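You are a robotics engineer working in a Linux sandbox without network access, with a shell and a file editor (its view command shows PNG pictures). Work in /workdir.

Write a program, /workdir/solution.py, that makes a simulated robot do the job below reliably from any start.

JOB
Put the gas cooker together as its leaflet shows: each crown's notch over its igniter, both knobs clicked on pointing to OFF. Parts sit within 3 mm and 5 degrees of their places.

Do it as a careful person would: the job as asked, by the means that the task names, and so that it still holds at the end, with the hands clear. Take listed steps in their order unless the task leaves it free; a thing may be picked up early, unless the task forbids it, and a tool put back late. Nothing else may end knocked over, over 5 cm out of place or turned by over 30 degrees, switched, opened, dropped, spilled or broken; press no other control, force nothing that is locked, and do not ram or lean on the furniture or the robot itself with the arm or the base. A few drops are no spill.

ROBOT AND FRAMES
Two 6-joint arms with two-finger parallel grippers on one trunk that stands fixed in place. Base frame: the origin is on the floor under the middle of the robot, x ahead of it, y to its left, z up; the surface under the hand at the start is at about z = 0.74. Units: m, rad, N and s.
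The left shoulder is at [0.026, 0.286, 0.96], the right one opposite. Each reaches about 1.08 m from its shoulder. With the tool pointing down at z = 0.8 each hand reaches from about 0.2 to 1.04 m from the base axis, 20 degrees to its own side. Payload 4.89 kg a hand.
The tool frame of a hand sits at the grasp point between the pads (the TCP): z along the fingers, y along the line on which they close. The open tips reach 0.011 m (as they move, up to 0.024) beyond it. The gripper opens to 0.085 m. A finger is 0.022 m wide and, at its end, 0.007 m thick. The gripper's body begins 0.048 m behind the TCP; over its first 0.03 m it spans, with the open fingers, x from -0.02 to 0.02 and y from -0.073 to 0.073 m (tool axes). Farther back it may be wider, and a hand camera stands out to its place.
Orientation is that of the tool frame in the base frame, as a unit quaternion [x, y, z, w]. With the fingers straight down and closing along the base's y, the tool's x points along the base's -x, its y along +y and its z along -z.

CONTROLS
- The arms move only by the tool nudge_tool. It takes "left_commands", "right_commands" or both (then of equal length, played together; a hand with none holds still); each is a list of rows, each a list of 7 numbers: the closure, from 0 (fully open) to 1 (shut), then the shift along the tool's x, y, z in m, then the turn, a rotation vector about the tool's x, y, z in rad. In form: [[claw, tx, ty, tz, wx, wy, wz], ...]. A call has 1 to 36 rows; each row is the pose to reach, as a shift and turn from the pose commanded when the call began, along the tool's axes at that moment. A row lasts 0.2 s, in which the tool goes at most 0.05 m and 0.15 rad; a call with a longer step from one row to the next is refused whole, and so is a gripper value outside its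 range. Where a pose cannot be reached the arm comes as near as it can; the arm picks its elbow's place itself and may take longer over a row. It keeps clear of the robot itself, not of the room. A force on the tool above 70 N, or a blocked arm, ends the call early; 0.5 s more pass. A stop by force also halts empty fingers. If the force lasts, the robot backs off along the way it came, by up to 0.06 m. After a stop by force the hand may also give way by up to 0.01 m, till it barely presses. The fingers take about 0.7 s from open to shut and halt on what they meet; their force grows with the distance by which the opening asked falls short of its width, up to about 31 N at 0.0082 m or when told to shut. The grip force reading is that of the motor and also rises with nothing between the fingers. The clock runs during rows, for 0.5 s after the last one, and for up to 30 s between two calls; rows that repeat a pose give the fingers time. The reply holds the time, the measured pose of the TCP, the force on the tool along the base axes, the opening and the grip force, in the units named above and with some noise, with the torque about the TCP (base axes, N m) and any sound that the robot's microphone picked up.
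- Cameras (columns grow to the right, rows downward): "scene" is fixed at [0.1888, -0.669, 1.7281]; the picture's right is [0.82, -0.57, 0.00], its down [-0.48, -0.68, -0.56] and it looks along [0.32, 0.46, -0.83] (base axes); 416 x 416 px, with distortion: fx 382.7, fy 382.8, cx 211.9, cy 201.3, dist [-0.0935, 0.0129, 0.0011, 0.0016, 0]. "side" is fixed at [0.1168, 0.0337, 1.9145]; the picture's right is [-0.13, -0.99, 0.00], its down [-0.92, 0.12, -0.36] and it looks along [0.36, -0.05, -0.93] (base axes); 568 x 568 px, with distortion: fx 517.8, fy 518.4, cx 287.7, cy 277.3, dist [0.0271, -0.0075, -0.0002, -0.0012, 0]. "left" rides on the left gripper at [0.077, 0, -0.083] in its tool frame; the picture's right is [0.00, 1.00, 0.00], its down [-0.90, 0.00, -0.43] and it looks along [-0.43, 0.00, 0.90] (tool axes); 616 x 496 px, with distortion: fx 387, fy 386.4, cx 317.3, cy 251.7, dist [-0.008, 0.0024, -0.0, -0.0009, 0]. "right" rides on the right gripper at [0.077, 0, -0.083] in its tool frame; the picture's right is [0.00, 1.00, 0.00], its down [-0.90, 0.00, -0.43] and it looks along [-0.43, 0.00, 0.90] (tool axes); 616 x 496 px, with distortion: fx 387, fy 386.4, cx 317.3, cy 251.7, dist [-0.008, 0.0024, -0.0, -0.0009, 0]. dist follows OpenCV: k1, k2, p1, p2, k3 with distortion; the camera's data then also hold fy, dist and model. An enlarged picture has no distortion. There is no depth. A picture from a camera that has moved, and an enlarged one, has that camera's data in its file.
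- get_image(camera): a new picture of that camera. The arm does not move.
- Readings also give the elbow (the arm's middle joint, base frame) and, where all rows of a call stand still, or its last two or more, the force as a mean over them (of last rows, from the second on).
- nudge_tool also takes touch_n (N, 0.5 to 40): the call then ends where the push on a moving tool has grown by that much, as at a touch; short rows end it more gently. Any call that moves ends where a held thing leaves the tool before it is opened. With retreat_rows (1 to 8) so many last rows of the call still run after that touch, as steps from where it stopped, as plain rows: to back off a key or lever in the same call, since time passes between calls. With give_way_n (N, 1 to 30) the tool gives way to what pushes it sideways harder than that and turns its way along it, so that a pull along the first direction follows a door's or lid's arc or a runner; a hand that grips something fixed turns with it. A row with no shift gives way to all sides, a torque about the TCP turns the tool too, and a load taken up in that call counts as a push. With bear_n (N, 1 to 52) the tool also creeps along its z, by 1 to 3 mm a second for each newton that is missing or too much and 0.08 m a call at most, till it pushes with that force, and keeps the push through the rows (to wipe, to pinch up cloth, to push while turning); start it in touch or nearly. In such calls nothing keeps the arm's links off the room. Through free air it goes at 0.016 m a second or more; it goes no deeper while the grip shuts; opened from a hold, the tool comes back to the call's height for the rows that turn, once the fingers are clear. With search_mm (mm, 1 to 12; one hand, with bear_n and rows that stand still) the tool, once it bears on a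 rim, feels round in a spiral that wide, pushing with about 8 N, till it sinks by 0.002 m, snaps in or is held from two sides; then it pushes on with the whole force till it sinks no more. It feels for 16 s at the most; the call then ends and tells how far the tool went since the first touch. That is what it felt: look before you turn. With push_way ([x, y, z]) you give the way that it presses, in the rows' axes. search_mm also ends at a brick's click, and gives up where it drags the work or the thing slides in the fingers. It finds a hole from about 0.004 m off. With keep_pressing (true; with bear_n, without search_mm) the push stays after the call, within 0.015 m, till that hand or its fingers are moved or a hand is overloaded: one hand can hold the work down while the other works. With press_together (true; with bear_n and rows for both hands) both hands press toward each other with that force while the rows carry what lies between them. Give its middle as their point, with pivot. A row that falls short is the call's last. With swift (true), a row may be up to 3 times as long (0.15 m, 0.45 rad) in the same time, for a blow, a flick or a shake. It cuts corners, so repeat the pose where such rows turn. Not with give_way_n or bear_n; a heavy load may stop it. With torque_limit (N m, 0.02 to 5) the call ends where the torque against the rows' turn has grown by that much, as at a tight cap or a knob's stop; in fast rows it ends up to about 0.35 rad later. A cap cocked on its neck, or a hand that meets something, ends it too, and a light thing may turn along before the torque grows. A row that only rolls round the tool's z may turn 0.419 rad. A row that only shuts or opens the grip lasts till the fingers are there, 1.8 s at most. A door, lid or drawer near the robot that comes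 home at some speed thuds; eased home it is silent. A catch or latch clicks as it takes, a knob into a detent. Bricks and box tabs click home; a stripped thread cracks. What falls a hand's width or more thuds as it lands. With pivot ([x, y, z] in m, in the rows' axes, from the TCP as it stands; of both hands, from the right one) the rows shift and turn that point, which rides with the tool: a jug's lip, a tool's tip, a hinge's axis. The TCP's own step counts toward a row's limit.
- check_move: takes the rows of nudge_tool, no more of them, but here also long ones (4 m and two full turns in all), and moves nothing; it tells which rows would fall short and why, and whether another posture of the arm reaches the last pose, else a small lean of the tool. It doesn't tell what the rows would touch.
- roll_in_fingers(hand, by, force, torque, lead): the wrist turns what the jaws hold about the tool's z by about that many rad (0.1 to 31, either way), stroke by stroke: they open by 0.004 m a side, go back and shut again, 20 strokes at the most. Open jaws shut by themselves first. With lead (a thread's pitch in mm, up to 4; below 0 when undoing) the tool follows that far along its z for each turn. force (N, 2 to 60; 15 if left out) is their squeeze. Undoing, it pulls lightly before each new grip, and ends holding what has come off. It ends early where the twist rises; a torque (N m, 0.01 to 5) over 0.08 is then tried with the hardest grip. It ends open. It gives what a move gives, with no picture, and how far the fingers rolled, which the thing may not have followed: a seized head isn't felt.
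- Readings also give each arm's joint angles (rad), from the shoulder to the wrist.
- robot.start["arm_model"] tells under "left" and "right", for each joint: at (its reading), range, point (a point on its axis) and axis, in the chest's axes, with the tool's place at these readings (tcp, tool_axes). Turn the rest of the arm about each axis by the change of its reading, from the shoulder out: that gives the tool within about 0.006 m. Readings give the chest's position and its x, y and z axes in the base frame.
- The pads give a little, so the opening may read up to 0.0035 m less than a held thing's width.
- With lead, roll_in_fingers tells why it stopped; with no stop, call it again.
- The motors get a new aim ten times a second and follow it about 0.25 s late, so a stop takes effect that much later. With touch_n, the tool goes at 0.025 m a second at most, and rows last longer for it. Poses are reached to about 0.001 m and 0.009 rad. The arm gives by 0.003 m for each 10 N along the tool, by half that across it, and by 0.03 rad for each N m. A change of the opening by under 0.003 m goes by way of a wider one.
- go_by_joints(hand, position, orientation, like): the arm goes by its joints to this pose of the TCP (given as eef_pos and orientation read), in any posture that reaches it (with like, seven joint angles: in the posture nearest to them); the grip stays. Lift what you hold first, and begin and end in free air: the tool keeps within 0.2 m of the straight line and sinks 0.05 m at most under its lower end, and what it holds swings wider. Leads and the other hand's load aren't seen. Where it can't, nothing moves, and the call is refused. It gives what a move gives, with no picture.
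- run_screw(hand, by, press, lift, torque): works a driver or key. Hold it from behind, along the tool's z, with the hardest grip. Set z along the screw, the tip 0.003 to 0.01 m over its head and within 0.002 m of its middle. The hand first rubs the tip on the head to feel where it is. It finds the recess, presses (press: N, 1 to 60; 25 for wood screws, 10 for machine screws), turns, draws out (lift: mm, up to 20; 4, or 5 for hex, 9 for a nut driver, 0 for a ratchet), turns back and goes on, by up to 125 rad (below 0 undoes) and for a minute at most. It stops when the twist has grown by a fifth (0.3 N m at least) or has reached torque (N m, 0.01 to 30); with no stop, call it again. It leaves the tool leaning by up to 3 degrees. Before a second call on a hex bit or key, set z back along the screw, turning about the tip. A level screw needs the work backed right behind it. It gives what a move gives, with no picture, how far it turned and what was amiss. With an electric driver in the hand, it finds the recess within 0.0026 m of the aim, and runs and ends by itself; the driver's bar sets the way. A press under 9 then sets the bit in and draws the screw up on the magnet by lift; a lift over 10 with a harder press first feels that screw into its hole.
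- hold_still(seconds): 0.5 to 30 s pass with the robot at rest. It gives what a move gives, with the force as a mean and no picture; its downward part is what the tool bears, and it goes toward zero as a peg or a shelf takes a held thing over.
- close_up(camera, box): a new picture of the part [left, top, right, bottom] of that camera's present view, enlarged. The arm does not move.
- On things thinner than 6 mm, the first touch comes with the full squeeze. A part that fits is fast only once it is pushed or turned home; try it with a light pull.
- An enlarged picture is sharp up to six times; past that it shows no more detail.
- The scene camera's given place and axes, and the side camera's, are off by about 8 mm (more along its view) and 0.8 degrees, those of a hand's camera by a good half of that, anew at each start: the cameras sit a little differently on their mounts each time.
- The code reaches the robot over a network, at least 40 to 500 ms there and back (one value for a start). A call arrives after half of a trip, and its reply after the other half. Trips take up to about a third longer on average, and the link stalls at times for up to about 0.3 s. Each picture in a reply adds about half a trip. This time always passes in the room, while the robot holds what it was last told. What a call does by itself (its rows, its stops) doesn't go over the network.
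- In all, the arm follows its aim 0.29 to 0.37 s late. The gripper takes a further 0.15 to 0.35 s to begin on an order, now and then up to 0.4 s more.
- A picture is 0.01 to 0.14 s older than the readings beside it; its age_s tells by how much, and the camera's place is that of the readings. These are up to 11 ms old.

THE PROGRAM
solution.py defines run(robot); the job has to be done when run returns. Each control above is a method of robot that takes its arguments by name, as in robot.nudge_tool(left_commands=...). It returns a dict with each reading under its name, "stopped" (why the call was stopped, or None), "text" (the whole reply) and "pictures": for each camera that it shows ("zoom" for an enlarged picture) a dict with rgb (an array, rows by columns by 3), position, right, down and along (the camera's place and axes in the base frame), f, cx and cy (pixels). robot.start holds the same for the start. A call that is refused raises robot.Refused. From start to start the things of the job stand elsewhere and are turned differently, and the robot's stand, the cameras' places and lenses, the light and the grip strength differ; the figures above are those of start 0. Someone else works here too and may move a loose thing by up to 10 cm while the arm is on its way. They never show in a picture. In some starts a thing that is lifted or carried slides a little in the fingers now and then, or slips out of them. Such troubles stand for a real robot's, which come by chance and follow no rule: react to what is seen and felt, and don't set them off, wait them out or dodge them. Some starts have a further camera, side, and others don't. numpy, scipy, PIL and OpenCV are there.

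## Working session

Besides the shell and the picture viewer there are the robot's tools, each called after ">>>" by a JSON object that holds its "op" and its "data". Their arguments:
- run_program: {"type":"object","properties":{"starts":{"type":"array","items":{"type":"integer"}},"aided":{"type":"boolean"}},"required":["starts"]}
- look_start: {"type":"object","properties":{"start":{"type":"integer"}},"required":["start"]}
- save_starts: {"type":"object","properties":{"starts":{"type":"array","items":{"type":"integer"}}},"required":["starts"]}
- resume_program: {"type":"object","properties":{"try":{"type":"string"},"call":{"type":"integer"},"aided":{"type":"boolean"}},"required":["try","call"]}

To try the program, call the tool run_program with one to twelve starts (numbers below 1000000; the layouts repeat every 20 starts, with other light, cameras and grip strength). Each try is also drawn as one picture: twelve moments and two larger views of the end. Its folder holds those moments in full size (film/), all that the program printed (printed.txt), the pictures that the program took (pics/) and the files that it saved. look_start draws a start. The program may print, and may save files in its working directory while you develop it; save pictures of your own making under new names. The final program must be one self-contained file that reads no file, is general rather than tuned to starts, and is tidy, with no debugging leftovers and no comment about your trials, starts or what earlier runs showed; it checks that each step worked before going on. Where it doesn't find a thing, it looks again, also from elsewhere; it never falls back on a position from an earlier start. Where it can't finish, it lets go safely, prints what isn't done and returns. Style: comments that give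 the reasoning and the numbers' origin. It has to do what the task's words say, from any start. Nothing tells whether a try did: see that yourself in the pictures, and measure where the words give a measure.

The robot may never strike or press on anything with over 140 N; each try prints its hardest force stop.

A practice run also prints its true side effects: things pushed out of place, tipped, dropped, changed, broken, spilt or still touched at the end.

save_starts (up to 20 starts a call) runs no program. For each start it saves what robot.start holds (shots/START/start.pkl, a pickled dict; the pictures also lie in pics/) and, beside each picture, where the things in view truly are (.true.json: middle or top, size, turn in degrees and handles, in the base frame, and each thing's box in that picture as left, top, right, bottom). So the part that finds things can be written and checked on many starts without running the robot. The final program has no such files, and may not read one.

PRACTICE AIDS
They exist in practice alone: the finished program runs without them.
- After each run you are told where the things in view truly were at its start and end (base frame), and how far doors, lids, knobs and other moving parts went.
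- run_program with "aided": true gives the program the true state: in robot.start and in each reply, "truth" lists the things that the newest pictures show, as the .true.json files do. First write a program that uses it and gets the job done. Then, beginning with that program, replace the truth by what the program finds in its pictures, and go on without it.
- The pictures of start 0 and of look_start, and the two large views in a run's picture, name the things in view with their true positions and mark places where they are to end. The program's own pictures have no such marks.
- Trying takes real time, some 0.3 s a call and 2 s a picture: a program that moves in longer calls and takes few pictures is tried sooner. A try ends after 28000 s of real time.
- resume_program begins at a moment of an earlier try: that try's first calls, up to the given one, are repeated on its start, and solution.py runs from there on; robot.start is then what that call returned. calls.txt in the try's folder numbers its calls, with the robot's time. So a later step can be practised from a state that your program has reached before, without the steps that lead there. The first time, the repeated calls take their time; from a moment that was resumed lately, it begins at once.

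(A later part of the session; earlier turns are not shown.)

```bash
cd /workdir; cat src/e_hand.py src/f_plan.py
```

```text
# ---------------------------------------------------------------------------
# Moving a hand
# ---------------------------------------------------------------------------

class Trouble(Exception):
    """A step did not go as meant; the part is looked for and tried again."""


class Missing(Exception):
    """A thing was not found, however it was looked for; the job cannot go on."""


class Dropped(Trouble):
    """The part has left the fingers, about at this point."""

    def __init__(self, shape, point):
        super().__init__(f'the {shape.name} slipped out of the fingers')
        self.shape, self.point = shape, point


class Hand:
    """One arm with its gripper and camera. The newest readings are shared by both hands."""

    def __init__(self, robot, readings, name):
        self.robot, self.readings, self.name = robot, readings, name
        self.side = 1 if name == 'left' else -1
        self.closure = 0.0
        self.mount = np.eye(4)
        self.gains = 1.0        # for red, green and blue, against its camera's colour cast
        self.cooker = None      # the cooker's pose as this hand measures it
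        self.load = None        # (shape, pose in the tool frame) of what it holds
        self.heard = ''         # the sounds during its moves
        # The arm is of the common six-joint type with three parallel joints; its lengths come from the model.
        model = robot.start['arm_model'][name]
        point = np.array(model['point']) + robot.start['chest position']
        across = np.array(model['axis'][1])

        def in_plane(vector):
            return norm(vector - across * (vector @ across))

        self.base = point[0]
        self.offset = (point[6] - point[0]) @ across
        self.span = in_plane(point[3] - point[1]) + in_plane(point[4] - point[3])
        self.knuckle = abs((point[6] - point[4]) @ model['axis'][5])
        self.flange = abs(np.subtract(model['tcp'], model['point'][5]) @ model['axis'][6])
        self.roll_limit = model['range'][6][1]

    def reading(self, key):
        return self.readings[f'{self.name}_{key}']

    @property
    def pose(self):
        return frame(Rotation.from_quat(self.reading('orientation')).as_matrix(), self.reading('eef_pos'))

    @property
    def opening(self):
        return max(self.reading('gripper_width'), 0.0)

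    @property
    def clicked(self):
        """A knob snaps as it takes and pops as it comes off."""
        return self.heard.rfind('snap') > self.heard.rfind('pop')

    def posture(self, tool):
        """For a tool pose: the arm's bearing, the last joint's angle, the share of the arm's
        full stretch that it takes, and the middles of the three wrist joints."""
        wrist = tool[:3, 3] - self.flange * tool[:3, 2]
        out = wrist - self.base
        bearing = np.arctan2(out[1], out[0]) - np.arcsin(np.clip(self.offset / norm(out[:2]), -1, 1))
        across = heading(bearing + np.pi / 2)
        ahead = np.cross(tool[:3, 2], across)
        ahead /= norm(ahead) + 1e-9
        roll = np.arctan2(ahead @ tool[:3, 1], -ahead @ tool[:3, 0])
        second = wrist - self.knuckle * ahead
        first = second - self.offset * across
        return bearing, -roll, norm(first - self.base) / self.span, np.array([wrist, second, first])

    def split(self, tool):
        """A tool's orientation as a lean from straight down and a turn about the vertical. The turn
        is counted the way the last joint has to go, so that a path never runs into that joint's stop."""
        lean = swing(-Z, tool[:3, 2])
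        twist = yaw_of(turn(-lean) @ tool @ inverse(DOWN))
        bearing, roll = self.posture(tool)[:2]
        return lean, bearing + roll + wrap(twist - bearing - roll)

    def between(self, start, end, shares):
        """Tool poses on the way from one to another; what is held goes in a straight line."""
        pivot = apply(self.load[1], self.load[0].middle) if self.load else np.zeros(3)
        first, last = ([*apply(tool, pivot), *np.hstack(self.split(tool))] for tool in (start, end))
        steps = [np.add(first, share * np.subtract(last, first)) for share in shares]
        return [shift(step[:3]) @ turn(step[3:6]) @ turn(Z * step[6]) @ DOWN @ shift(-pivot) for step in steps]

    def play(self, poses, **options):
        """Send one call of rows, one for each pose. Gives why it stopped, or None."""
        start = self.pose
        back = inverse(start)
        rows = [[float(value) for value in (self.closure, *(back @ pose)[:3, 3], *rotation_vector((back @ pose)[:3, :3]))]
                for pose in poses]
        try:
            reply = self.robot.nudge_tool(**{self.name + '_commands': rows}, **options)
        except self.robot.Refused as refusal:
            raise Trouble(f'a move was refused ({refusal})') from None
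        self.readings.update(reply)
        self.heard += str(reply.get('heard', ''))
        stopped = reply['stopped']
        if self.load and ('left the tool' in (stopped or '') or self.opening < 1.5 * MM):
            (shape, held), self.load = self.load, None
            first, last = (apply(tool @ held, shape.middle) for tool in (start, self.pose))
            # The arm goes on for about two rows after the loss.
            raise Dropped(shape, last + (first - last) * min(0.06 / (norm(first - last) + 1e-9), 1))
        return stopped

    def move(self, *targets, step=0.04, **options):
        """Go through tool poses in rows of at most step (m). Gives why it stopped, or None."""
        poses = []
        for start, end in zip((self.pose,) + targets, targets):
            fine = self.between(start, end, np.linspace(0, 1, 9))
            legs = [inverse(a) @ b for a, b in zip(fine, fine[1:])]
            # A row may turn 0.15 rad; gentler rows turn less as well.
            rows = 8 * max(max(norm(leg[:3, 3]) / step, norm(rotation_vector(leg[:3, :3])) / min(0.13, 5 * step)) for leg in legs)
            poses += self.between(start, end, np.linspace(0, 1, int(rows) + 2)[1:])
        # Two rows at rest let the arm settle, so that the reading also holds for a picture.
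        poses += poses[-1:] * 2
        while poses:
            # A call takes 36 rows, and a rotation vector is only unique below half a turn.
            turns = [norm(rotation_vector(self.pose[:3, :3].T @ pose[:3, :3])) for pose in poses[:36]]
            count = next((k for k, angle in enumerate(turns) if angle > 2.9), len(turns))
            stopped = self.play(poses[:count], **options)
            poses = poses[count:]
            if stopped:
                return stopped
            if poses and np.any(np.greater(gap(self.pose, poses[0]), (0.049, 0.149))):
                return 'it fell short'
        return None

    def open_to(self, opening):
        """Set the fingers while standing still; 0 grips with full force."""
        self.closure = float(np.clip(1 - opening / FULL_OPENING, 0, 1))
        self.play([self.pose] * 3)

    def look(self):
        """A picture, placed by the pose reading: that is truer than the place the picture comes with."""
        picture = self.robot.get_image(camera=self.name)['pictures'][self.name]
        return View(picture, self.pose, self.mount, self.opening, self.gains)


# ---------------------------------------------------------------------------
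# Choosing grips and paths
# ---------------------------------------------------------------------------

EASY, BLOCKED, HOPELESS = 7, 15, 60     # marks on the scale of awkwardness
# The tilt (degrees) at which a part's centre of mass passes over its lowest edge, so that it no longer rights itself.
TOPPLE = {'pan': 95, 'crown': 80, 'cap': 85, 'grid': 64, 'knob': 61}


class Terrain:
    """How high things stand over each spot of the table."""

    CELL, CORNER = 2 * MM, np.array([0.0, -1.0])

    def __init__(self, table, hulls):
        self.table = table
        heights = np.full((1000, 650), table + MM, np.float32)
        for hull in sorted(hulls, key=lambda hull: hull[:, 2].max()):
            outline = cv2.convexHull(np.round((hull[:, :2] - self.CORNER) / self.CELL).astype(np.int32))
            cv2.fillConvexPoly(heights, outline, float(max(hull[:, 2].max(), table + MM)))
        self.tight = cv2.dilate(heights, np.ones((3, 3), np.uint8))
        # With 10 mm to spare all round, and as if there were a board everywhere.
        self.roomy = np.maximum(cv2.dilate(heights, cv2.getStructuringElement(cv2.MORPH_ELLIPSE, (11, 11))), table + BOARD)

    def depth(self, points, heights):
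        """How far the deepest point is under a height map; below zero it is clear by that much."""
        at = np.clip(np.round((points[..., :2] - self.CORNER) / self.CELL).astype(int), 0, np.array(heights.shape[::-1]) - 1)
        return (heights[at[..., 1], at[..., 0]] - points[..., 2]).max(axis=-1)


class Grip:
    """A way to hold a part: the tool's pose in the part's frame, the width it closes on,
    the opening to approach and let go with, and how much worse than the best way it is."""

    def __init__(self, tip, axes, width, spare, penalty=0.0):
        self.width, self.opening, self.penalty = width * MM, min((width + spare) * MM, FULL_OPENING), penalty
        self.tool = shift(np.asarray(tip) * MM) @ axes @ shift(-Z * finger_reach(self.width))

    @property
    def points(self):
        return hand_points(self.opening, self.width)


SPINS = [turn(Z * angle) for angle in np.arange(0, 360, 10) * DEG]


@functools.lru_cache(None)
def fitting_grips(shape):
    """The grips that are good enough to fit a part with. The finger tips' places are given in mm."""
    width = shape.width / MM
    if shape.kind == 'pan':
        # Wider than the gripper opens, so its 3.5 mm wall is pinched, with the fingers at the wall's slant.
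        return [Grip(apply(spin, (width / 2 - 6.6, 0, 6)), spin @ turn(Y * 21 * DEG) @ roll @ DOWN, 3.5, 9.5)
                for spin in SPINS for roll in SPINS[9::18]]
    if shape.kind == 'crown':
        # The tips stay above the ring's lower edge, and the fingers leave the notch in sight.
        return [Grip((0, 0, 12.5), spin @ DOWN, width, 16, abs(spin[1, 0]) + 0.3 * (spin[0, 0] < 0)) for spin in SPINS]
    if shape.kind == 'cap':
        return [Grip((0, 0, 7.3), spin @ DOWN, width, 16) for spin in SPINS]
    if shape.kind == 'grid':
        # By a pan support, as near the middle as the cap allows; best with the camera over the middle.
        return [Grip(apply(spin, (45, 0, 41)), spin @ roll @ DOWN, 5.5, 18, penalty)
                for spin in SPINS[::9] for roll, penalty in zip(SPINS[::18], (0, 3))]
    # The ridge lines a knob up between the pads; round the base will do where the ridge is out of reach.
    return ([Grip((0, 0, 17.5), spin @ DOWN, 10, 16) for spin in SPINS[::18]]
            + [Grip((0, 0, 7), spin @ DOWN, width, 14, 4) for spin in SPINS])


# Where on the pads a part is taken (aside, depth), the spare opening (all mm) and the penalty:
# well within them or, to keep them off the ground or a wall, near their end or a corner.
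HOLDS = (0, 8, 16, 0.5), (0, 4, 16, 1.5), (-7, 4, 16, 2.5), (7, 4, 16, 2.5), (0, 6, 7, 3)


def swung_grips(contact, axes, width, pitches, inset=0.0, holds=HOLDS):
    """Grips that close along y of these axes on one point, with the fingers swung about that line.

    inset moves the point along the part's axis toward the hand.
    """
    swings = [axes @ turn(Y * pitch * DEG) @ roll @ DOWN for pitch in pitches for roll in SPINS[::18]]
    return [Grip(contact - inset * swung[2, 2] * Z + apply(swung, (aside, 0, depth)), swung, width, spare, penalty)
            for swung in swings for aside, depth, spare, penalty in holds]


@functools.lru_cache(None)
def rescue_grips(shape):
    """Grips for a part that lies awkwardly; they serve to lay it down better."""
    width = shape.width / MM
    if shape.kind == 'pan':
        # From below, across the 21 mm between the hole and the foot of the wall; a finger only fits amid the hole.
        families = [(apply(spin, (width / 2 - 14, 0, 1.5)), spin @ SPINS[9], 21, (145, 160, 180, 200, 215), 0, HOLDS[:2])
                    for spin in SPINS]
    elif shape.kind == 'grid':
        # By a support from above or outside; from below, where a support leaves the frame at 13 degrees.
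        families = [(apply(spin, (48, 0, 52)), spin, 5.5, range(-40, 90, 20)) for spin in SPINS[::9]]
        families += [(apply(spin, (67, 0, 34)), spin @ turn(-Y * 13 * DEG) @ SPINS[9], 5.5, (135, 155, 180, 205, 225))
                     for spin in SPINS[::9]]
    else:
        # Across the drum, from any side.
        bottom, top = shape.drum / MM
        families = [(Z * (top + bottom) / 2, spin, width, range(0, 360, 15), (top - bottom) / 4) for spin in SPINS[:18]]
    return fitting_grips(shape) + [grip for family in families for grip in swung_grips(*family)]


@functools.lru_cache(None)
def groping_grips(shape):
    """Wide open grips for a small part whose place is known only roughly. The part is taken
    to stand 10 mm under the table, so that it is carried high enough however it hangs."""
    return [Grip(apply(spin, (aside, 0, 15 + rise)), spin @ turn(Y * lean * DEG) @ DOWN, shape.width / MM, 85, rise / 2 + abs(aside) / 4)
            for spin in SPINS for lean in range(-24, 25, 12) for aside in (-6, 0, 6) for rise in (0, 4, 8)]


def look_alikes(shape, pose):
    """The poses in which a part is fitted equally well."""
    return [pose @ turn(Z * angle) for angle in np.arange(0, 2 * np.pi - 0.01, shape.period or 15 * DEG)]


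def awkwardness(hand, tool, points, terrain):
    """The cost of a tool pose: about 1 if all is well, and 20 if the hand is 4 mm into something."""
    bearing, roll, stretch, joints = hand.posture(tool)
    points = np.vstack([apply(tool, points), wrist_points(joints)])
    cost = 0.1 * roll ** 2 + 100 * max(abs(roll) - hand.roll_limit + 0.5, 0) ** 2
    # Folded to under 0.18 of its stretch, the arm meets its own shoulder.
    cost += 4000 * max(0.26 - stretch, stretch - 0.9, 0) ** 2
    # Leaning is awkward, and most of all along the parallel joints, where the wrist locks.
    cost += 2 * (1 + tool[2, 2]) + 100 * max(abs(tool[:3, 2] @ heading(bearing + np.pi / 2)) - 0.8, 0)
    cost += 20 * np.clip(terrain.depth(points, terrain.tight) / (4 * MM), 0, 5)
    cost += 2 * np.clip(terrain.depth(points, terrain.roomy) / (10 * MM) + 0.5, 0, 1)
    # The table ends about 0.65 m to each side of the cooker, where a wall may stand,
    # and the leaflet leans back from about 0.21 m behind its middle.
    x, y, _ = (points - apply(hand.cooker, PLATE.mean(axis=0))).T
    behind = x - 0.20 - 0.7 * np.minimum(points[:, 2] - terrain.table, 0.3)
    return cost + 400 * max(np.abs(y).max() - 0.61, 0) + 400 * behind[np.abs(y) < 0.26].max(initial=0)


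def least(options):
    """The option whose first entry, its cost, is lowest."""
    return min(options, key=lambda option: option[0], default=(np.inf, None))


def best_placing(hand, shape, held, goal, points, terrain):
    """The least awkward of a goal's look-alikes for a part held so: (cost, pose of the part)."""
    return least((awkwardness(hand, pose @ inverse(held), points, terrain), pose) for pose in look_alikes(shape, goal))


def must_change_hands(shape, held):
    """A pan or grid that is held from below would, if laid down at a tilt, tip onto the fingers and hang there."""
    return shape.width > FULL_OPENING and held[2, 2] > 0


def best_resting(hand, shape, held, spots, points, terrain, limit=np.inf):
    """How to lay a part that is held so on one of these (cost, spot) pairs: (cost, pose of the part).

    It is laid as nearly upright as the tool can lean, and tips the rest of the way by itself.
    One that should have changed hands is laid on its back again.
    """
    righting = swing(inverse(held)[:3, 2], -Z)
    lean, best = norm(righting), (limit, None)
    tilts = np.array([0, 15, 30, 40, 45, 50, 55, 62, 68, 75, 85, 110, 150]) * DEG
    for tilt in [np.pi] if must_change_hands(shape, held) else tilts[(tilts <= lean) & (tilts >= lean - 82 * DEG)]:
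        risk = 3 * tilt + 20 * np.clip(tilt - (TOPPLE[shape.kind] - 15) * DEG, 0, 1)
        if risk > best[0]:
            break
        for spin in SPINS[::2]:
            pose = spin @ turn(righting * tilt / max(lean, 1e-9))
            pose = shift(-apply(pose, shape.middle) * [1, 1, 0] - apply(pose, shape.corners)[:, 2].min() * Z) @ pose
            best = least([best] + [(risk + cost + awkwardness(hand, shift(spot) @ pose @ inverse(held), points, terrain),
                                    shift(spot) @ pose) for cost, spot in spots if risk + cost < best[0]])
    return best


def picking_costs(hand, pose, grips, terrain, failed):
    """The grips that come from above, cheapest first: (cost, grip). Tool poses that failed before are shunned."""
    options = []
    for grip in grips:
        tool = pose @ grip.tool
        if tool[2, 2] < -np.cos(60 * DEG):
            repeats = sum(np.all(np.less(gap(tool, other), (0.012, 25 * DEG))) for other in failed)
            options.append((grip.penalty + 6 * repeats + awkwardness(hand, tool, grip.points, terrain), grip))
    return sorted(options, key=lambda option: option[0])


def grip_for_fitting(hand, shape, pose, goal, terrain, failed):
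    """The fitting grip that is least awkward both where the part lies and where it goes: (cost, grip)."""
    options = picking_costs(hand, pose, fitting_grips(shape), terrain, failed)
    if not shape.period:
        return least(options)   # a round part can be turned to suit any grip
    placings = {grip: best_placing(hand, shape, inverse(grip.tool), goal, grip.points, terrain)[0] for grip in fitting_grips(shape)}
    return least((cost + placings[grip] - min(placings.values()), grip) for cost, grip in options)


def grip_for_resting(hand, shape, pose, spots, terrain, failed, limit=np.inf):
    """The grip with which a part is best picked up and laid down: (cost, grip)."""
    best, slants = (limit, None), set()
    for cost, grip in picking_costs(hand, pose, rescue_grips(shape), terrain, failed):
        # Grips at the same slant to the part's axis lay it down alike.
        slant = tuple(np.round(grip.tool[2, :3], 1))
        if must_change_hands(shape, inverse(grip.tool)):
            best = least([best, (cost + 6 + 3 * grip.tool[2, 2], grip)])
        elif cost < min(best[0], HOPELESS) and slant not in slants:
            slants.add(slant)
            resting, pose = best_resting(hand, shape, inverse(grip.tool), spots, grip.points, terrain, best[0] - cost)
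            if pose is not None:
                best = cost + resting, grip
    return best


def best_meeting(giver, taker, point, terrain):
    """How a part is best passed from hand to hand at a point: (cost, pose of the part, the taker's grip).

    The taker gets a grip to fit it with, and the two tools lean toward each other alike.
    """
    shape, offered = giver.load[0], inverse(giver.load[1])
    points = hand_points(giver.opening + 16 * MM, giver.opening)
    occupied, options = spatial.cKDTree(apply(offered, points)), []
    for grip in fitting_grips(shape):
        if occupied.query(apply(grip.tool, grip.points))[0].min() > 15 * MM:
            halves = [offered[:3, 2] + sign * grip.tool[:3, 2] for sign in (-1, 1)]
            for across in heading(np.array([45, 65, 90, 115, 135]) * DEG * taker.side):
                axes = Rotation.align_vectors([across, -Z], halves)[0].as_matrix()
                pose = frame(axes, point) @ shift(-shape.middle)
                options.append((grip.penalty + awkwardness(giver, pose @ offered, points, terrain)
                                + awkwardness(taker, pose @ grip.tool, grip.points, terrain), pose, grip))
    return min(options, key=lambda option: option[0], default=(np.inf, None, None))


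def route(hand, target, terrain):
    """Tool poses that lead to a target in an arch over whatever stands on the way."""
    points, spare = hand_points((1 - hand.closure) * FULL_OPENING, hand.opening), 20 * MM
    if hand.load:
        shape, held = hand.load
        points = np.vstack([hand_points(hand.opening, hand.opening), apply(held, np.vstack([shape.corners, shape.on]))])
        # A part may slide 9 mm down in the fingers and tip as it does, which lowers the far edge of a wide one most.
        spare = 12 * MM + 0.25 * shape.width
    shares = np.linspace(0, 1, 60)
    path = hand.between(hand.pose, target, shares)
    lifts = np.array([max(terrain.depth(np.vstack([apply(pose, points), wrist_points(hand.posture(pose)[3])]), terrain.roomy) + spare, 0)
                      for pose in path])
    # The arch is the taut string over the lifts that are needed.
    arch = [0]
    while arch[-1] < len(path) - 1:
        k = arch[-1]
        slopes = (lifts[k + 1:] - lifts[k]) / (shares[k + 1:] - shares[k])
        arch.append(len(path) - 1 - slopes[::-1].argmax())
    return *(shift(Z * lifts[k]) @ path[k] for k in arch if lifts[k] > 0), target


def camera_pose(eye, pitch, yaw=0.0, aside=0.0):
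    """The tool pose that puts the camera at a point, looking ahead of straight down by pitch and to the left by aside."""
    axes = turn(Z * yaw) @ turn(X * aside) @ turn(Y * (CAMERA_LEAN - pitch)) @ DOWN
    return shift(eye) @ axes @ shift(-CAMERA_ON_TOOL[:3, 3])
```

```bash
cd /workdir; sed -n 1,340p src/g_job.py
```

```text
# ---------------------------------------------------------------------------
# The job
# ---------------------------------------------------------------------------

class Part:
    """A part in the pose in which it was last seen, and how sure that sighting was (0 to 1)."""

    def __init__(self, shape, pose, sure=1.0):
        self.shape, self.pose, self.sure = shape, pose, sure

    @property
    def middle(self):
        return apply(self.pose, self.shape.middle)

    def hulls(self):
        return [apply(self.pose, hull) for hull in self.shape.hulls]


class Step(Part):
    """A part in its place: on which burner and where on the cooker. Its pose follows from the cooker's."""

    def __init__(self, shape, size, place):
        super().__init__(shape, None)
        self.size, self.place = size, place
        self.name = shape.name if size in shape.name else f'{shape.name} of the {size} burner'

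    def covers(self, other):
        """Whether this part has to come off before the other can be handled."""
        stack = ('pan', 'crown', 'cap', 'grid')
        return (self.size == other.size and self.shape.kind in stack
                and other.shape.kind in stack[:stack.index(self.shape.kind)])


def leaflet_steps():
    """The leaflet's steps in their order: pans, crowns, caps, grids, knobs.

    A pan lies on the plate. A crown's ring (10 mm over its foot) lies on the 22 mm burner, with its
    notch toward the knobs, where the igniter stands. A cap's disc (8 mm over its foot) lies on the
    crown. A grid's legs stand on the plate inside the sockets. A knob sits on its spindle's collar,
    with its stripe toward the burners, where OFF is marked.
    """
    return [Step(shapes[size], size, shift(at + np.multiply(offset, MM)) @ turn(Z * yaw))
            for shapes, offset, yaw in ((PANS, (0, 0, 0), 0), (CROWNS, (0, 0, 12), np.pi), (CAPS, (0, 0, 29), 0),
                                        (dict.fromkeys(BURNER_AT, GRID), (0, 0, 0.7), 0),
                                        (dict.fromkeys(BURNER_AT, KNOB), SPINDLE_OFFSET / MM + (0, 0, 2), 0))
            for size, at in BURNER_AT.items()]


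def misfit(shape, pose, goal):
    """How far a part is from its place, as a share of what is allowed.

    The job allows 3 mm and 5 degrees, of which some is kept for the error of measuring. Caps and
    knobs are glossy black, so their height and slope are measured less well; but one that is not
    home rides 8 mm or more high. A grid with one leg out of its socket slopes by only 3 degrees.
    """
    error = inverse(goal) @ pose
    middle = apply(error, shape.middle) - shape.middle
    high, tilted, twisted = {'cap': (4, 5, 5), 'knob': (4.5, 5, 4.5), 'grid': (2.6, 2, 3.5)}.get(shape.kind, (2.6, 3.5, 3.5))
    twist = wrap(yaw_of(error), shape.period) if shape.period else 0
    return max(norm(middle[:2]) / (2.4 * MM), abs(middle[2]) / (high * MM), tilt_of(error) / (tilted * DEG), abs(twist) / (twisted * DEG))


# How far over its seat a part first meets the cooker: a pan meets the burner, a crown the igniter,
# a cap the crown, a grid the sockets and a knob the spindle.
ENTRY = {'pan': 22 * MM, 'crown': 12 * MM, 'cap': 8 * MM, 'grid': 7 * MM, 'knob': 15 * MM}
# A true match is mostly believed at 0.7, and at 0.4 or more even in deep shade; a false one mostly at 0.3, and seldom above 0.45.
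FAINT, LIKELY, CERTAIN = 0.38, 0.47, 0.6


class Bench:
    """What lies on the table, and how the hands get about and look at it."""

    def __init__(self, robot):
        readings = dict(robot.start)
        self.hands = [Hand(robot, readings, name) for name in ('left', 'right')]
        self.steps = leaflet_steps()
        self.cooker = None
        self.boards = []
        self.fitted = []    # the steps that are done
        self.loose = []     # sightings of the other parts
        self.ventured = []  # the points at which a doubtful sighting was acted on for the present step
        self.surveys = 0

    def things(self, but=()):
        return [part for part in self.fitted + self.loose if part.sure > LIKELY and part not in but]

    def terrain(self, but=()):
        if self.cooker is None:
            # Nothing of the job stands higher than this, the leaflet aside.
            return Terrain(TABLE + 0.12, [])
        hulls = [apply(self.cooker, hull) for hull in cooker_hulls()] + self.boards
        hulls += [apply(part.pose, solid) for part in self.things(but) for solid in part.shape.solids]
        return Terrain(self.cooker[2, 3] - PLATE_HEIGHT, hulls)

    def middle(self):
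        """The middle of the work: the cooker's, or straight ahead while that is not known."""
        if self.cooker is None:
            return np.array([0.57, 0, TABLE + PLATE_HEIGHT])
        return apply(self.cooker, PLATE.mean(axis=0))

    def hand_for(self, point):
        return self.hands[int(point[1] < self.middle()[1])]

    # ----- getting about -----

    def park(self, hand):
        rest = shift([0.36, self.middle()[1] + 0.37 * hand.side, TABLE + 0.31]) @ DOWN
        if gap(hand.pose, rest)[0] > 0.02:
            hand.move(*route(hand, rest, self.terrain()), step=0.048)

    def travel(self, hand, target):
        """Take a hand to a pose through free air, with the other hand out of the way."""
        self.park(self.hands[hand is self.hands[0]])
        stopped = hand.move(*route(hand, target, self.terrain()), step=0.03 if hand.load else 0.048)
        if stopped:
            raise Trouble(f'the {hand.name} hand was stopped on its way ({stopped})')

    def view_from(self, hand, eye, *angles):
        self.travel(hand, camera_pose(eye, *angles))
        return hand.look()

    def eye_for(self, hand, point, back, inward, height):
        """A place for the camera over a point; never far out, where a wall or the shelf may be."""
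        x, y, _ = self.middle()
        return np.clip(point + [-back, -hand.side * inward, height], (0.22, y - 0.4, 0), (x + 0.2, y + 0.4, 2))

    def view_of(self, hand, point, back=0.02, inward=0.0, height=0.24):
        eye = self.eye_for(hand, point, back, inward, height)
        ahead, aside = np.arctan2((point - eye)[:2], height)
        # Aimed a little beyond the point, which then shows above the fingers, and sideways only if need be.
        return self.view_from(hand, eye, ahead + 8 * DEG, 0.0, aside - np.clip(aside, -28 * DEG, 28 * DEG))

    def slanted_view_of(self, hand, part, first):
        """A second picture of a part, well apart from the first and from a side where nothing hides it."""
        terrain, rim = self.terrain(), part.middle + circle(0.4 * part.shape.width, 0, 8)

        def drawback(offset):
            eye = self.eye_for(hand, part.middle, *offset)
            sight_lines = rim[:, None] + np.linspace(0.03, 0.4, 20)[:, None] * (eye - rim[:, None])
            return np.mean(terrain.depth(sight_lines, terrain.tight) > 0) + max(1 - norm(eye - first.eye) / 0.08, 0)

        return self.view_of(hand, part.middle, *min(((0.1, 0.06, 0.21), (0.1, -0.06, 0.21), (0, 0.11, 0.21), (0, -0.11, 0.21)),
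                                                    key=drawback))

    def masked(self, views, shape, point=None):
        """The views without the fitted things that could pass for a part's edges, and without
        the plate if the part lies beside the cooker, where the plate may hide it."""
        known = self.fitted + [Part(COOKER, self.cooker)]
        hulls = [hull for part in known if part.shape.cue == shape.cue for hull in part.hulls()]
        if point is not None and not over_cooker(self.cooker, point, 0.4 * shape.width):
            hulls.append(apply(self.cooker, PLATE))
        return [view.without(hulls) for view in views]

    # ----- the cooker -----

    def set_cooker(self, pose):
        """Take in the cooker's pose, and face each hand's own measure of it the same way."""
        self.cooker = pose
        for step in self.steps:
            step.pose = pose @ step.place
        for hand in self.hands:
            if hand.cooker[:3, 0] @ pose[:3, 0] < 0:
                hand.cooker = hand.cooker @ turn(Z * np.pi)

    def overviews(self, hand, rows):
        return [self.view_from(hand, (x, 0.12 * hand.side, TABLE + 0.40), 12 * DEG) for x in rows]

    def find_cooker(self):
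        """Find the cooker, and measure it and each camera's mount. Gives the pictures taken."""
        views = {hand: [] for hand in self.hands}
        for rows in ((0.42, 0.58), (0.33, 0.5), (0.46, 0.66)):
            for hand in self.hands:
                views[hand] += self.overviews(hand, rows)
            score, guess = sweep(COOKER, sum(views.values(), []), TABLE + PLATE_HEIGHT, 1)[0]
            if score < 0.4:
                continue
            self.cooker = guess
            if all(self.measure_cooker(hand, guess, views[hand]) for hand in self.hands[::-1]):
                self.set_cooker(face_cooker(self.hands[1].cooker, sum(views.values(), [])))
                return sum(views.values(), [])
            self.cooker = None
        raise Missing('the cooker was not found')

    def measure_cooker(self, hand, guess, views):
        """Only turning the camera tells its mount's error from the cooker's place, so look from three sides."""
        for yaw, slant in ((0, 35), (75, 15), (-75, 15)):
            eye = guess[:3, 3] + 0.29 * (Z * np.cos(slant * DEG) - heading(yaw * DEG) * np.sin(slant * DEG))
            views.append(self.view_from(hand, eye, (slant + 6) * DEG, yaw * DEG))
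        hand.mount, hand.cooker, miss = calibrate(guess, views)
        if miss is None or miss > 0.6:
            return False
        gains = colour_gains(hand.cooker, views)
        hand.gains = hand.gains * gains
        for view in views:
            view.tint(gains)
        return True

    def follow_cooker(self, hand, view, resting=()):
        """See by its sockets whether the cooker stands where it did, and measure it anew if not. Tells if it has moved."""
        def shifted(pose):
            return norm(apply(pose, SOCKETS) - apply(hand.cooker, SOCKETS)).max() > 2 * MM

        view = view.without([hull for part in self.fitted + list(resting) for hull in part.hulls()])
        match, pose = settle(COOKER, hand.cooker, [view], 3, spread((2, 2, FIXED), (FIXED, FIXED, FIXED)))
        note('sockets', match, agreement(COOKER, pose, view)[1], pose[:3, 3] - hand.cooker[:3, 3])
        if agreement(COOKER, pose, view)[1] < 0.12 or (match > 0.35 and not shifted(pose)):
            return False
        views = self.overviews(hand, self.middle()[0] - np.array([0.15, 0]))
        guesses = [hand.cooker] + [guess for _, guess in sweep(COOKER, views, hand.cooker[2, 3], 3)]
        match, pose = max((settle(COOKER, guess, views, 9, FLAT) for guess in guesses), key=lambda trial: trial[0])
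        pose = max((pose, pose @ turn(Z * np.pi)), key=lambda way: way[:3, 0] @ hand.cooker[:3, 0])
        note('cooker again', match, pose, hand.cooker)
        if match < 0.35 or not shifted(pose):
            return False
        move = pose @ inverse(hand.cooker)
        for each in self.hands:
            each.cooker = move @ each.cooker
        self.set_cooker(move @ self.cooker)
        return True

    # ----- the loose parts -----

    def rivals(self, part):
        """Other sightings that would be the same thing: at the same spot, and alike in colour and size."""
        return [other for other in self.loose if other is not part and other.shape.cue == part.shape.cue
                and 0.5 < other.shape.width / part.shape.width < 2
                and norm((other.middle - part.middle)[:2]) < 0.3 * max(other.shape.width, part.shape.width)]

    def remember(self, part):
        """Keep a sighting, unless a surer one says that something else lies there."""
        rivals = self.rivals(part)
        if all(other.sure < max(part.sure, LIKELY) or other.shape is part.shape for other in rivals):
            self.loose = [other for other in self.loose if other not in rivals or part.sure < LIKELY] + [part]

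    def forget(self, part):
        self.loose = [other for other in self.loose if other is not part]

    def survey(self, shapes, views=()):
        """Look over the whole table for these parts; each survey looks from other places than the last."""
        middle, views = self.middle(), list(views)
        spots = ([(-0.15, 0.37), (0.04, 0.37), (0.04, 0.08)], [(-0.22, 0.1), (-0.22, 0.4), (-0.05, 0.28), (0.1, 0.4), (0.1, 0.12)],
                 [(-0.1, 0.05), (-0.28, 0.25), (-0.08, 0.42), (0.12, 0.28), (0.12, 0.0)])[self.surveys % 3]
        self.surveys += 1
        for hand in self.hands:
            views += [self.view_from(hand, (max(middle[0] + x, 0.25), middle[1] + y * hand.side, middle[2] + 0.32), 10 * DEG)
                      for x, y in spots]
        self.boards = self.boards or find_boards(views, middle)
        self.loose = [part for part in self.loose if part.shape not in shapes]
        found = [Part(shape, pose, sure) for shape in shapes
                 for sure, pose in candidates(shape, self.masked(views, shape), self.cooker)[:5]]
        for part in sorted(found, key=lambda part: -part.sure):
            self.remember(part)

    def follow_neighbours(self, hand, view):
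        """Bring those loose parts up to date that a picture shows are no longer where they were seen."""
        for part in self.things(but=self.fitted):
            views = self.masked([view], part.shape, part.middle)
            if agreement(part.shape, part.pose, views[0])[1] > 0.8 and settle(part.shape, part.pose, views, 6, NEAR)[0] < 0.3:
                part.sure = 0.4
                for sure, pose in candidates(part.shape, views, hand.cooker, part.middle, 0.13)[:1]:
                    if sure > LIKELY:
                        part.sure, part.pose = sure, pose
                note('neighbour', part.shape.name, part.sure, part.pose)

    def inspect(self, shape, point):
        """Look closely for a part near a point. Gives its likeliest sighting and the pictures, or None."""
        hand = self.hand_for(point)
        first = self.view_of(hand, point)
        self.loose = [part for part in self.loose if part.shape is not shape or norm((part.middle - point)[:2]) > 0.03]
        self.follow_neighbours(hand, first)
        sightings, aim, views = [], None, None
        for sure, pose in candidates(shape, self.masked([first], shape), hand.cooker, point, 0.17)[:4]:
            guess = Part(shape, pose)
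            if any(other.sure > max(sure, CERTAIN) or other.shape is shape and other.sure > LIKELY for other in self.rivals(guess)):
                continue
            if aim is None or norm(guess.middle - aim) > 0.08:
                aim = guess.middle
                above = first if norm((aim - point)[:2]) < 0.07 else self.view_of(hand, aim)
                views = [above, self.slanted_view_of(hand, guess, above)]
            masked = self.masked(views, shape, guess.middle)
            sure, pose = make_out(shape, pose, masked, hand.cooker, self.terrain())
            note('made out', shape.name, sure, pose, view=views[1], pose=pose, shape=shape)
            if sure <= FAINT:
                # In deep shade a small part's edges may not show, though a patch of its colour does.
                clear, pose = clear_mark(shape, guess.middle, masked, hand.cooker)
                note('mark', shape.name, clear, pose)
                sure = (FAINT * clear + sure) / 2 if clear > 0.4 and shape.width < FULL_OPENING else 0
            part = Part(shape, pose, sure)
            if sure and all(other.sure < max(sure, LIKELY) for other in self.rivals(part) if other.shape is not shape):
                sightings.append((part, hand, views))
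                if sure > CERTAIN:
                    break
        return max(sightings, key=lambda sighting: sighting[0].sure, default=None)

    def find(self, shape, lead, near):
        """Look for a part: first where it was last (lead), then at its likely places, those near
        a point first; when none is left, survey again. Gives the part, the hand and the pictures."""
        points, sightings = [] if lead is None else [lead], []
        for round_ in range(4):
            if round_:
                self.survey([shape])
            # Faint sightings are only worth a look once a fresh survey has brought nothing better.
            likely = [part for part in self.loose if part.shape is shape and (round_ or part.sure > 0.35)]
            likely.sort(key=lambda part: 0.1 * norm(part.middle - near) - min(part.sure, 0.55))
            for point in points + [part.middle for part in likely]:
                sightings += filter(None, [self.inspect(shape, point)])
                if sightings and sightings[-1][0].sure > LIKELY:
                    self.remember(sightings[-1][0])
                    return sightings[-1]
            # A doubtful sighting will do after a survey, and after two once that has been to no avail.
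            if sightings and round_ > bool(self.ventured) and len(self.ventured) < 6:
                best = max(sightings, key=lambda sighting: sighting[0].sure
                           * 0.7 ** sum(norm(sighting[0].middle - point) < 0.03 for point in self.ventured))
                self.ventured.append(best[0].middle)
                return best
            points = []
        raise Missing(f'the {shape.name} was not found')


class Job(Bench):
    """Handling the parts, step by step."""

    def __init__(self, robot):
        super().__init__(robot)
        self.leads = {}         # shape: the point where the part that was last handled should be
        self.in_the_way = []    # shapes of the parts to be laid aside before anything else, the last one first
        self.failed = []        # tool poses from which a grip did not work
        self.used_spots = []
        self.grip = None
        self.in_doubt = False   # whether a mishap may have disturbed the fitted parts

    def undone(self):
        return [step for step in self.steps if step not in self.fitted]

    # ----- picking up and laying down -----

    def free_spots(self, hand, shape, point, terrain):
        """Up to ten places on the hand's side of the table with room for a part, as (cost, spot)."""
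```

```bash
cd /workdir; sed -n 341,700p src/g_job.py
```

```text
        reach = 0.7 * shape.width + 0.015
        rings = np.array([circle(radius, MM, 32) for radius in np.linspace(0, reach, 8)])
        middle = self.middle() * [1, 1, 0] + (terrain.table + BOARD) * Z
        # Well within the table, whose ends are about 0.65 m beside the cooker's middle.
        spots = [middle + [x, y * hand.side, 0] for x in np.arange(0.1 + 0.3 * shape.width - TABLE_FRONT, 0.16, 0.025)
                 for y in np.arange(0.17, 0.62 - reach, 0.025)]
        # Best near, wholly on a board or off it, and not where it has been laid to no avail before.
        spots = [(3 * norm(spot - point) + 3 * any(norm(spot - used) < 0.05 for used in self.used_spots)
                  + 300 * np.ptp(np.minimum(terrain.depth(spot + 0.6 * rings[..., None, :], terrain.tight), 0))
                  + 300 * np.maximum(terrain.depth(spot + rings, terrain.roomy), 0).sum(), spot) for spot in spots]
        spread_out = []
        for cost, spot in sorted(spots, key=lambda option: option[0]):
            if all(norm(spot - other) > 0.07 for _, other in spread_out):
                spread_out.append((cost, spot))
        return spread_out[:10]

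    def plan(self, hand, part, step, but=()):
        """How to pick a part up: (cost, grip, whether it can go straight to the step's place)."""
        shape, pose, terrain = part.shape, part.pose, self.terrain([part, *but])
        cost, grip = grip_for_fitting(hand, shape, pose, hand.cooker @ step.place, terrain, self.failed) if step else (np.inf, None)
        if cost > EASY:
            spots = self.free_spots(hand, shape, part.middle, terrain)
            other_cost, other = grip_for_resting(hand, shape, pose, spots, terrain, self.failed, cost - 2)
            if other:
                return picking_costs(hand, pose, [other], terrain, self.failed)[0][0], other, False
        return cost, grip, True

    def make_room(self, hand, part, step, cost):
        """If another part keeps the fingers from this one, have that laid aside first. Tells whether one does."""
        movable = [other for other in self.things() if other.shape is not part.shape and other.shape not in self.in_the_way
                   and norm(other.middle - part.middle) < 0.2
                   and not (other in self.fitted and (other.shape is KNOB or any(top.covers(other) for top in self.fitted)))]
        # Undoing a step is the worse of the two.
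        eased, other = least((self.plan(hand, part, step, [other])[0] + 5 * (other in self.fitted), other) for other in movable)
        if eased > min(cost - 8, HOPELESS):
            return False
        if other in self.fitted and part.shape not in self.in_the_way:
            self.in_the_way.append(part.shape)      # or it would be walled in again at once
        self.take_away(other)
        return True

    def take_away(self, part):
        print(f'The {part.shape.name} is in the way.')
        if part in self.fitted:
            self.fitted.remove(part)
            self.remember(Part(part.shape, part.pose))
        self.in_the_way.append(part.shape)
        self.leads[part.shape] = part.middle

    def pick(self, hand, part, grip, views=None):
        """Grip a part and lift it clear. Without views, its pose and width are only rough guesses."""
        shape, pose, slack = part.shape, part.pose, 4 * MM if views else 20 * MM
        hand.closure = 1 - grip.opening / FULL_OPENING
        self.failed.append(pose @ grip.tool)
        self.travel(hand, pose @ grip.tool @ shift(-Z * 0.045))
        if views:
            # It may have been moved meanwhile: a last look from just above.
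            views = self.masked(views + [hand.look()], shape, part.middle)
            pose = settle(shape, pose, views, 3, LEVEL if shape.kind == 'cap' and tilt_of(pose) < 0.1 * DEG else NEAR)[1]
            match, share = agreement(shape, pose, views[-1])
            note('closer', shape.name, match, share, pose)
            if share > 0.25 and match < 0.45 * part.sure:
                raise Trouble(f'the {shape.name} is no longer where it was seen')
        target = pose @ grip.tool
        if not hand.move(target, step=0.005, touch_n=6) and gap(hand.pose, target)[0] > 2 * MM:
            hand.move(target, step=0.005, touch_n=6)
        note('down', (inverse(target) @ hand.pose)[:3, 3], gap(hand.pose, target)[1] / DEG, self.hands[0].readings['stopped'], hand.reading('wrist_force'))
        if np.any(np.greater(gap(hand.pose, target), (3 * MM, 4 * DEG))):
            raise Trouble(f'the fingers did not get down to the {shape.name}')
        hand.open_to(0)
        note('gripped', hand.opening, grip.width, (inverse(target) @ hand.pose)[:3, 3])
        if not max(grip.width - slack if views else 0, 1.5 * MM) < hand.opening < grip.width + slack:
            raise Trouble(f'the fingers did not close on the {shape.name} as expected')
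        self.failed.pop()
        self.forget(part)
        # The pads have drawn the part to their middle and turned it to lie along them.
        slip = (inverse(hand.pose) @ target)[:3, 3] * [1, 0, 1]
        hand.load, self.grip = (shape, shift(slip) @ inverse(grip.tool)), grip
        hand.move(shift(Z * 0.025) @ hand.pose, step=0.015)

    def fish_out(self, hand, part):
        """Take a part that cannot be made out well with wide open fingers, and lay it in the open."""
        terrain = self.terrain([part])
        part.pose = shift([*part.middle[:2], terrain.table - 10 * MM])
        cost, grip = least(picking_costs(hand, part.pose, groping_grips(part.shape), terrain, self.failed))
        note('grope', part.shape.name, cost, part.pose @ grip.tool)
        if cost > HOPELESS:
            raise Trouble(f'the fingers cannot get at the {part.shape.name}')
        self.pick(hand, part, grip)
        self.lay_down(hand)

    def let_go(self, hand, distance=0.035):
        """Open the fingers, and draw them back along their length."""
        opening = self.grip.opening if hand.load else min(hand.opening + 0.01, FULL_OPENING)
        hand.load = None
        if hand.closure > 1 - opening / FULL_OPENING:
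            hand.open_to(opening)
        hand.move(hand.pose @ shift(-Z * distance), step=0.015)
        hand.closure = 0.0

    def set_down(self, hand):
        """Lower the held part till it touches, and leave it there."""
        shape, held = hand.load
        height = apply(hand.pose @ held, shape.corners)[:, 2].min() - (hand.cooker[2, 3] - PLATE_HEIGHT)
        hand.move(shift(-Z * (height + 25 * MM)) @ hand.pose, step=0.004, touch_n=5)
        part = Part(shape, hand.pose @ held, CERTAIN)
        note('set down', shape.name, part.pose, hand.pose, self.hands[0].readings['stopped'])
        self.remember(part)
        self.leads[shape] = part.middle
        # One that is let go at a tilt tips toward the hand, which has to leave it room.
        self.let_go(hand, 0.035 + shape.width * (tilt_of(part.pose) > 20 * DEG))

    def hand_over(self, giver):
        """Have the other hand take the held part from its upper side. Gives the hand that then holds it."""
        taker, terrain = self.hands[giver is self.hands[0]], self.terrain()
        cost, pose, grip = best_meeting(giver, taker, self.middle() + [-0.08, 0, 0.22], terrain)
        note('meeting', cost, pose, grip and pose @ grip.tool, grip and pose @ inverse(giver.load[1]))
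        if cost > BLOCKED:
            return giver
        self.travel(giver, pose @ inverse(giver.load[1]))
        # A pan's underside mirrors much, so only a clear measure is better than none.
        self.measure_in_hand(giver, 0.55)
        shape, held = giver.load
        target = giver.pose @ held @ grip.tool
        taker.closure = 1 - (grip.width + 20 * MM) / FULL_OPENING
        if not (taker.move(*route(taker, target @ shift(-Z * 0.06), terrain)) or taker.move(target, step=0.005, touch_n=6)):
            taker.open_to(0)
        note('taken', taker.opening, gap(taker.pose, target), giver.reading('wrist_force'))
        if gap(taker.pose, target)[0] > 5 * MM or not 1.5 * MM < taker.opening < grip.width + 4 * MM:
            self.let_go(taker, 0.06)
            return giver
        taker.load = shape, inverse(taker.pose) @ giver.pose @ held
        self.let_go(giver, 0.06)
        self.grip = grip
        return taker

    def lay_down(self, hand):
        """Lay the held part on a free spot of the table, as nearly upright as the grip allows."""
        (shape, held), terrain = hand.load, self.terrain()
        spots = self.free_spots(hand, shape, hand.pose[:3, 3], terrain)
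        cost, pose = best_resting(hand, shape, held, spots, self.grip.points, terrain)
        note('lay down', shape.name, cost, pose)
        if cost < HOPELESS:
            self.used_spots.append(apply(pose, shape.middle) * [1, 1, 0] + (terrain.table + BOARD) * Z)
            self.travel(hand, shift(Z * 0.012) @ pose @ inverse(held))
        self.set_down(hand)

    # ----- fitting and checking -----

    def measure_in_hand(self, hand, enough=0.3):
        """Measure from a picture how the part sits in the fingers. Tells whether it could be made out."""
        shape, held = hand.load
        view = hand.look()
        guess, axes = view.tool @ held, view.tool[:3, :3]
        # Between flat pads a part tends to slide, or else to swing about the line on which they close.
        # The slope of a small black part is hard to see, so there the plainer accounts get a head start.
        accounts = [(0.0, spread((6, 6, 6), (12, 12, 12)))]
        if shape.kind in ('cap', 'knob'):
            accounts += [(0.1, spread((6, 6, 6), (FIXED, 12, FIXED), axes)), (0.18, spread((6, 6, 6), (FIXED,) * 3))]

        def best_fit(guesses, reach):
            trials = [(*settle(shape, start, [view], reach, prior), bonus) for start in guesses for bonus, prior in accounts]
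            return max(trials, key=lambda trial: trial[0] + trial[2])[:2]

        match, pose = best_fit([guess], 3)
        if match < 0.65:
            pinch = apply(view.tool, Z * (finger_reach(hand.opening) - 5 * MM))
            guesses = [shift(axes @ [x * MM, 0, z * MM]) @ turned(guess, axes[:, 1] * swung * DEG, pinch)
                       for x, z, swung in ((0, 0, 0), (-7, 0, 0), (7, 0, 0), (0, 7, 0), (0, 0, -10), (0, 0, 10), (0, 0, -22), (0, 0, 22))]
            match, pose = max((match + 0.05, pose), best_fit(guesses, 6), key=lambda trial: trial[0])
        note('in hand', shape.name, match, inverse(view.tool) @ pose, held, view=view, pose=pose, shape=shape)
        if match > enough:
            hand.load = shape, inverse(view.tool) @ pose
        return match > enough

    def place(self, hand, step):
        """Carry the held part to its place, line it up there and lower it onto its seat."""
        shape, terrain, points = step.shape, self.terrain(), hand_points(self.grip.width, self.grip.width)
        seat = goal = best_placing(hand, shape, hand.load[1], hand.cooker @ step.place, points, terrain)[1]
        entry = ENTRY[shape.kind] + 3 * MM
        hover = entry + (17 if shape.kind in ('pan', 'crown') else 9) * MM

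        def over(height):
            return shift(Z * height) @ goal @ inverse(hand.load[1])

        self.travel(hand, over(hover))
        # The play is about 1 mm, and so is the arm's scatter. After two misses the aim itself is in doubt.
        for aside in (0, 0, X, Y, -X, -Y):
            goal = shift(aside * np.full(3, MM)) @ seat
            if not self.measure_in_hand(hand):
                raise Trouble(f'the {shape.name} cannot be made out in the fingers')
            note('awk', awkwardness(hand, over(0), points, terrain))
            if awkwardness(hand, over(0), points, terrain) > 2 * BLOCKED:
                raise Trouble(f'the {shape.name} has shifted too far in the fingers')
            hand.move(over(hover), over(entry), step=0.01)
            if gap(hand.pose, over(entry))[0] > 1.2 * MM:
                hand.move(over(entry))
            note('entry', (hand.pose[:3, 3] - over(entry)[:3, 3]))
            hand.heard = ''
            stopped = hand.move(over(-2.5 * MM), step=0.003, touch_n=7)
            short = hand.pose[2, 3] - over(0)[2, 3]
            note('lowered', stopped, short, hand.pose[:3, 3] - over(0)[:3, 3], hand.reading('wrist_force'))
            if shape is KNOB and not hand.clicked:
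                # The hole has next to no play, so the hand feels round for the spindle.
                hand.play([hand.pose] * 10, bear_n=15, search_mm=3)
                note('search', hand.clicked, hand.pose[:3, 3] - over(0)[:3, 3])
            if hand.clicked if shape is KNOB else short < 3.5 * MM:
                self.leads[shape] = step.middle
                self.let_go(hand)
                return
            hand.move(shift(Z * (hover - short)) @ hand.pose, step=0.01)
        raise Trouble(f'the {step.name} would not go down onto its seat')

    def sits_right(self, hand, step, views, strictness=1.0):
        """Whether these views show a part in its place."""
        shape, goal = step.shape, hand.cooker @ step.place
        others = [part for part in self.fitted + [Part(COOKER, self.cooker)] if part is not step
                  and (part.shape.cue == shape.cue or part in self.fitted and part.covers(step))]
        views = [view.without([hull for part in others for hull in part.hulls()]) for view in views]
        # A slope has to be clearly the better account, as a shadow's edge can pass for one.
        (level, pose), (sloping, other) = (settle(shape, goal, views, 3, prior) for prior in (LEVEL, NEAR))
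        if sloping > level + (0.1 if shape.kind in ('cap', 'knob') else 0.03):
            level, pose = sloping, other
        pointed = not shape.pointer or point_the_way(shape, pose, views)[1] > 0.25
        sights = support(shape, pose, views)[1]
        note('check', step.name, len(views), level, sights, pointed, misfit(shape, pose, goal), view=views[-1], pose=pose, shape=shape)
        return pointed and sights > 0.4 and level > 0.4 * strictness and misfit(shape, pose, goal) < 1 / strictness

    def check(self, hand, step):
        """Look whether a part sits in its place; a close call is decided with more pictures from other sides."""
        views = []
        for back, inward, strictness in ((0.07, 0.0, 1.3), (-0.02, 0.05, 1.1), (0.03, -0.07, 1.0)):
            views.append(self.view_of(hand, step.middle, back, inward, 0.19))
            if len(views) == 1 and self.follow_cooker(hand, views[0], [step]):
                views = [self.view_of(hand, step.middle, back, inward, 0.19)]
            if self.sits_right(hand, step, views, strictness):
                return True
        return False

    def review(self):
        """Check all fitted parts again, and take back the steps that no longer hold."""
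        self.in_doubt = False
        for step in sorted(self.fitted, key=lambda step: step.size):
            # A cap hides its crown, but could not sit right if the crown did not.
            hidden = step.shape.kind == 'crown' and any(top.covers(step) for top in self.fitted)
            if not hidden and not self.check(self.hand_for(step.middle), step):
                print(f'The {step.name} no longer sits right.')
                self.fitted.remove(step)
                self.remember(Part(step.shape, step.pose))

    # ----- the whole -----

    def advance(self, step):
        """Handle one part: the one for this step, or whatever has to be laid aside first."""
        covering = [other for other in self.fitted if other.covers(step)]
        if covering and not self.in_the_way:
            self.take_away(max(covering, key=self.steps.index))
        shape = self.in_the_way[-1] if self.in_the_way else step.shape
        part, hand, views = self.find(shape, self.leads.get(shape), step.middle)
        self.leads[shape] = part.middle
        # A part on the table that is not certain may lie otherwise than it seems, if two grips have failed.
        misread = part.sure < CERTAIN and len(self.failed) % 3 == 2 and not over_cooker(self.cooker, part.middle)
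        if part.sure <= FAINT or misread and shape.width < FULL_OPENING:
            return self.fish_out(hand, part)
        aim = None if self.in_the_way else step
        if aim and misfit(shape, part.pose, hand.cooker @ step.place) < 1 and self.check(hand, step):
            self.forget(part)   # it has come to rest in its place
        else:
            cost, grip, straight = self.plan(hand, part, aim)
            note('grip', shape.name, hand.name, cost, straight, part.pose, grip and part.pose @ grip.tool)
            if cost > BLOCKED and self.make_room(hand, part, aim, cost):
                return
            if cost > HOPELESS:
                raise Trouble(f'the fingers cannot get at the {shape.name}')
            self.in_doubt |= bool(over_cooker(self.cooker, part.middle, shape.width / 2))
            self.pick(hand, part, grip, views)
            if must_change_hands(*hand.load):
                hand = self.hand_over(hand)
                straight = aim and not must_change_hands(*hand.load)
            if not straight:
                self.lay_down(hand)
                del self.in_the_way[-1:]
                return
            self.place(hand, step)
            if not self.check(hand, step):
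                self.remember(Part(shape, step.pose))
                raise Trouble(f'the {step.name} does not sit right')
        self.fitted.append(step)
        del self.leads[shape]
        self.failed, self.used_spots, self.ventured = [], [], []

    def recover(self, trouble):
        """After a mishap: lay down what is held, and get the fingers clear."""
        print(f'Trouble: {trouble}.')
        if isinstance(trouble, Dropped):
            self.leads[trouble.shape] = np.array([*trouble.point[:2], self.cooker[2, 3] - 0.03])
        for hand in self.hands:
            if hand.closure:
                self.in_doubt |= bool(over_cooker(self.cooker, hand.pose[:3, 3], 0.02))
            for action in (self.lay_down, self.set_down, self.let_go):
                try:
                    if hand.closure if action == self.let_go else hand.load:
                        action(hand)
                except Dropped as dropped:
                    return self.recover(dropped)
                except Trouble as further:
                    print(f'Trouble: {further}.')

    def assemble(self):
        self.survey({step.shape for step in self.steps}, self.find_cooker())
        # Ten tries would do if nothing went wrong.
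        for _ in range(50):
            try:
                if self.undone():
                    self.advance(self.undone()[0])
                if not self.undone() or self.in_doubt and not self.in_the_way:
                    self.review()
                if not self.undone():
                    return
            except Trouble as trouble:
                self.recover(trouble)

    def run(self):
        try:
            self.assemble()
        except (Missing, Trouble) as reason:
            print(f'Stopped: {reason}.')
        for hand in self.hands:
            try:
                self.park(hand)
            except Trouble as trouble:
                print(f'Trouble: {trouble}.')
        names = ', '.join(step.name for step in self.undone())
        print(f'Not done: {names}.' if names else 'The cooker is put together.')


def run(robot):
    Job(robot).run()
```

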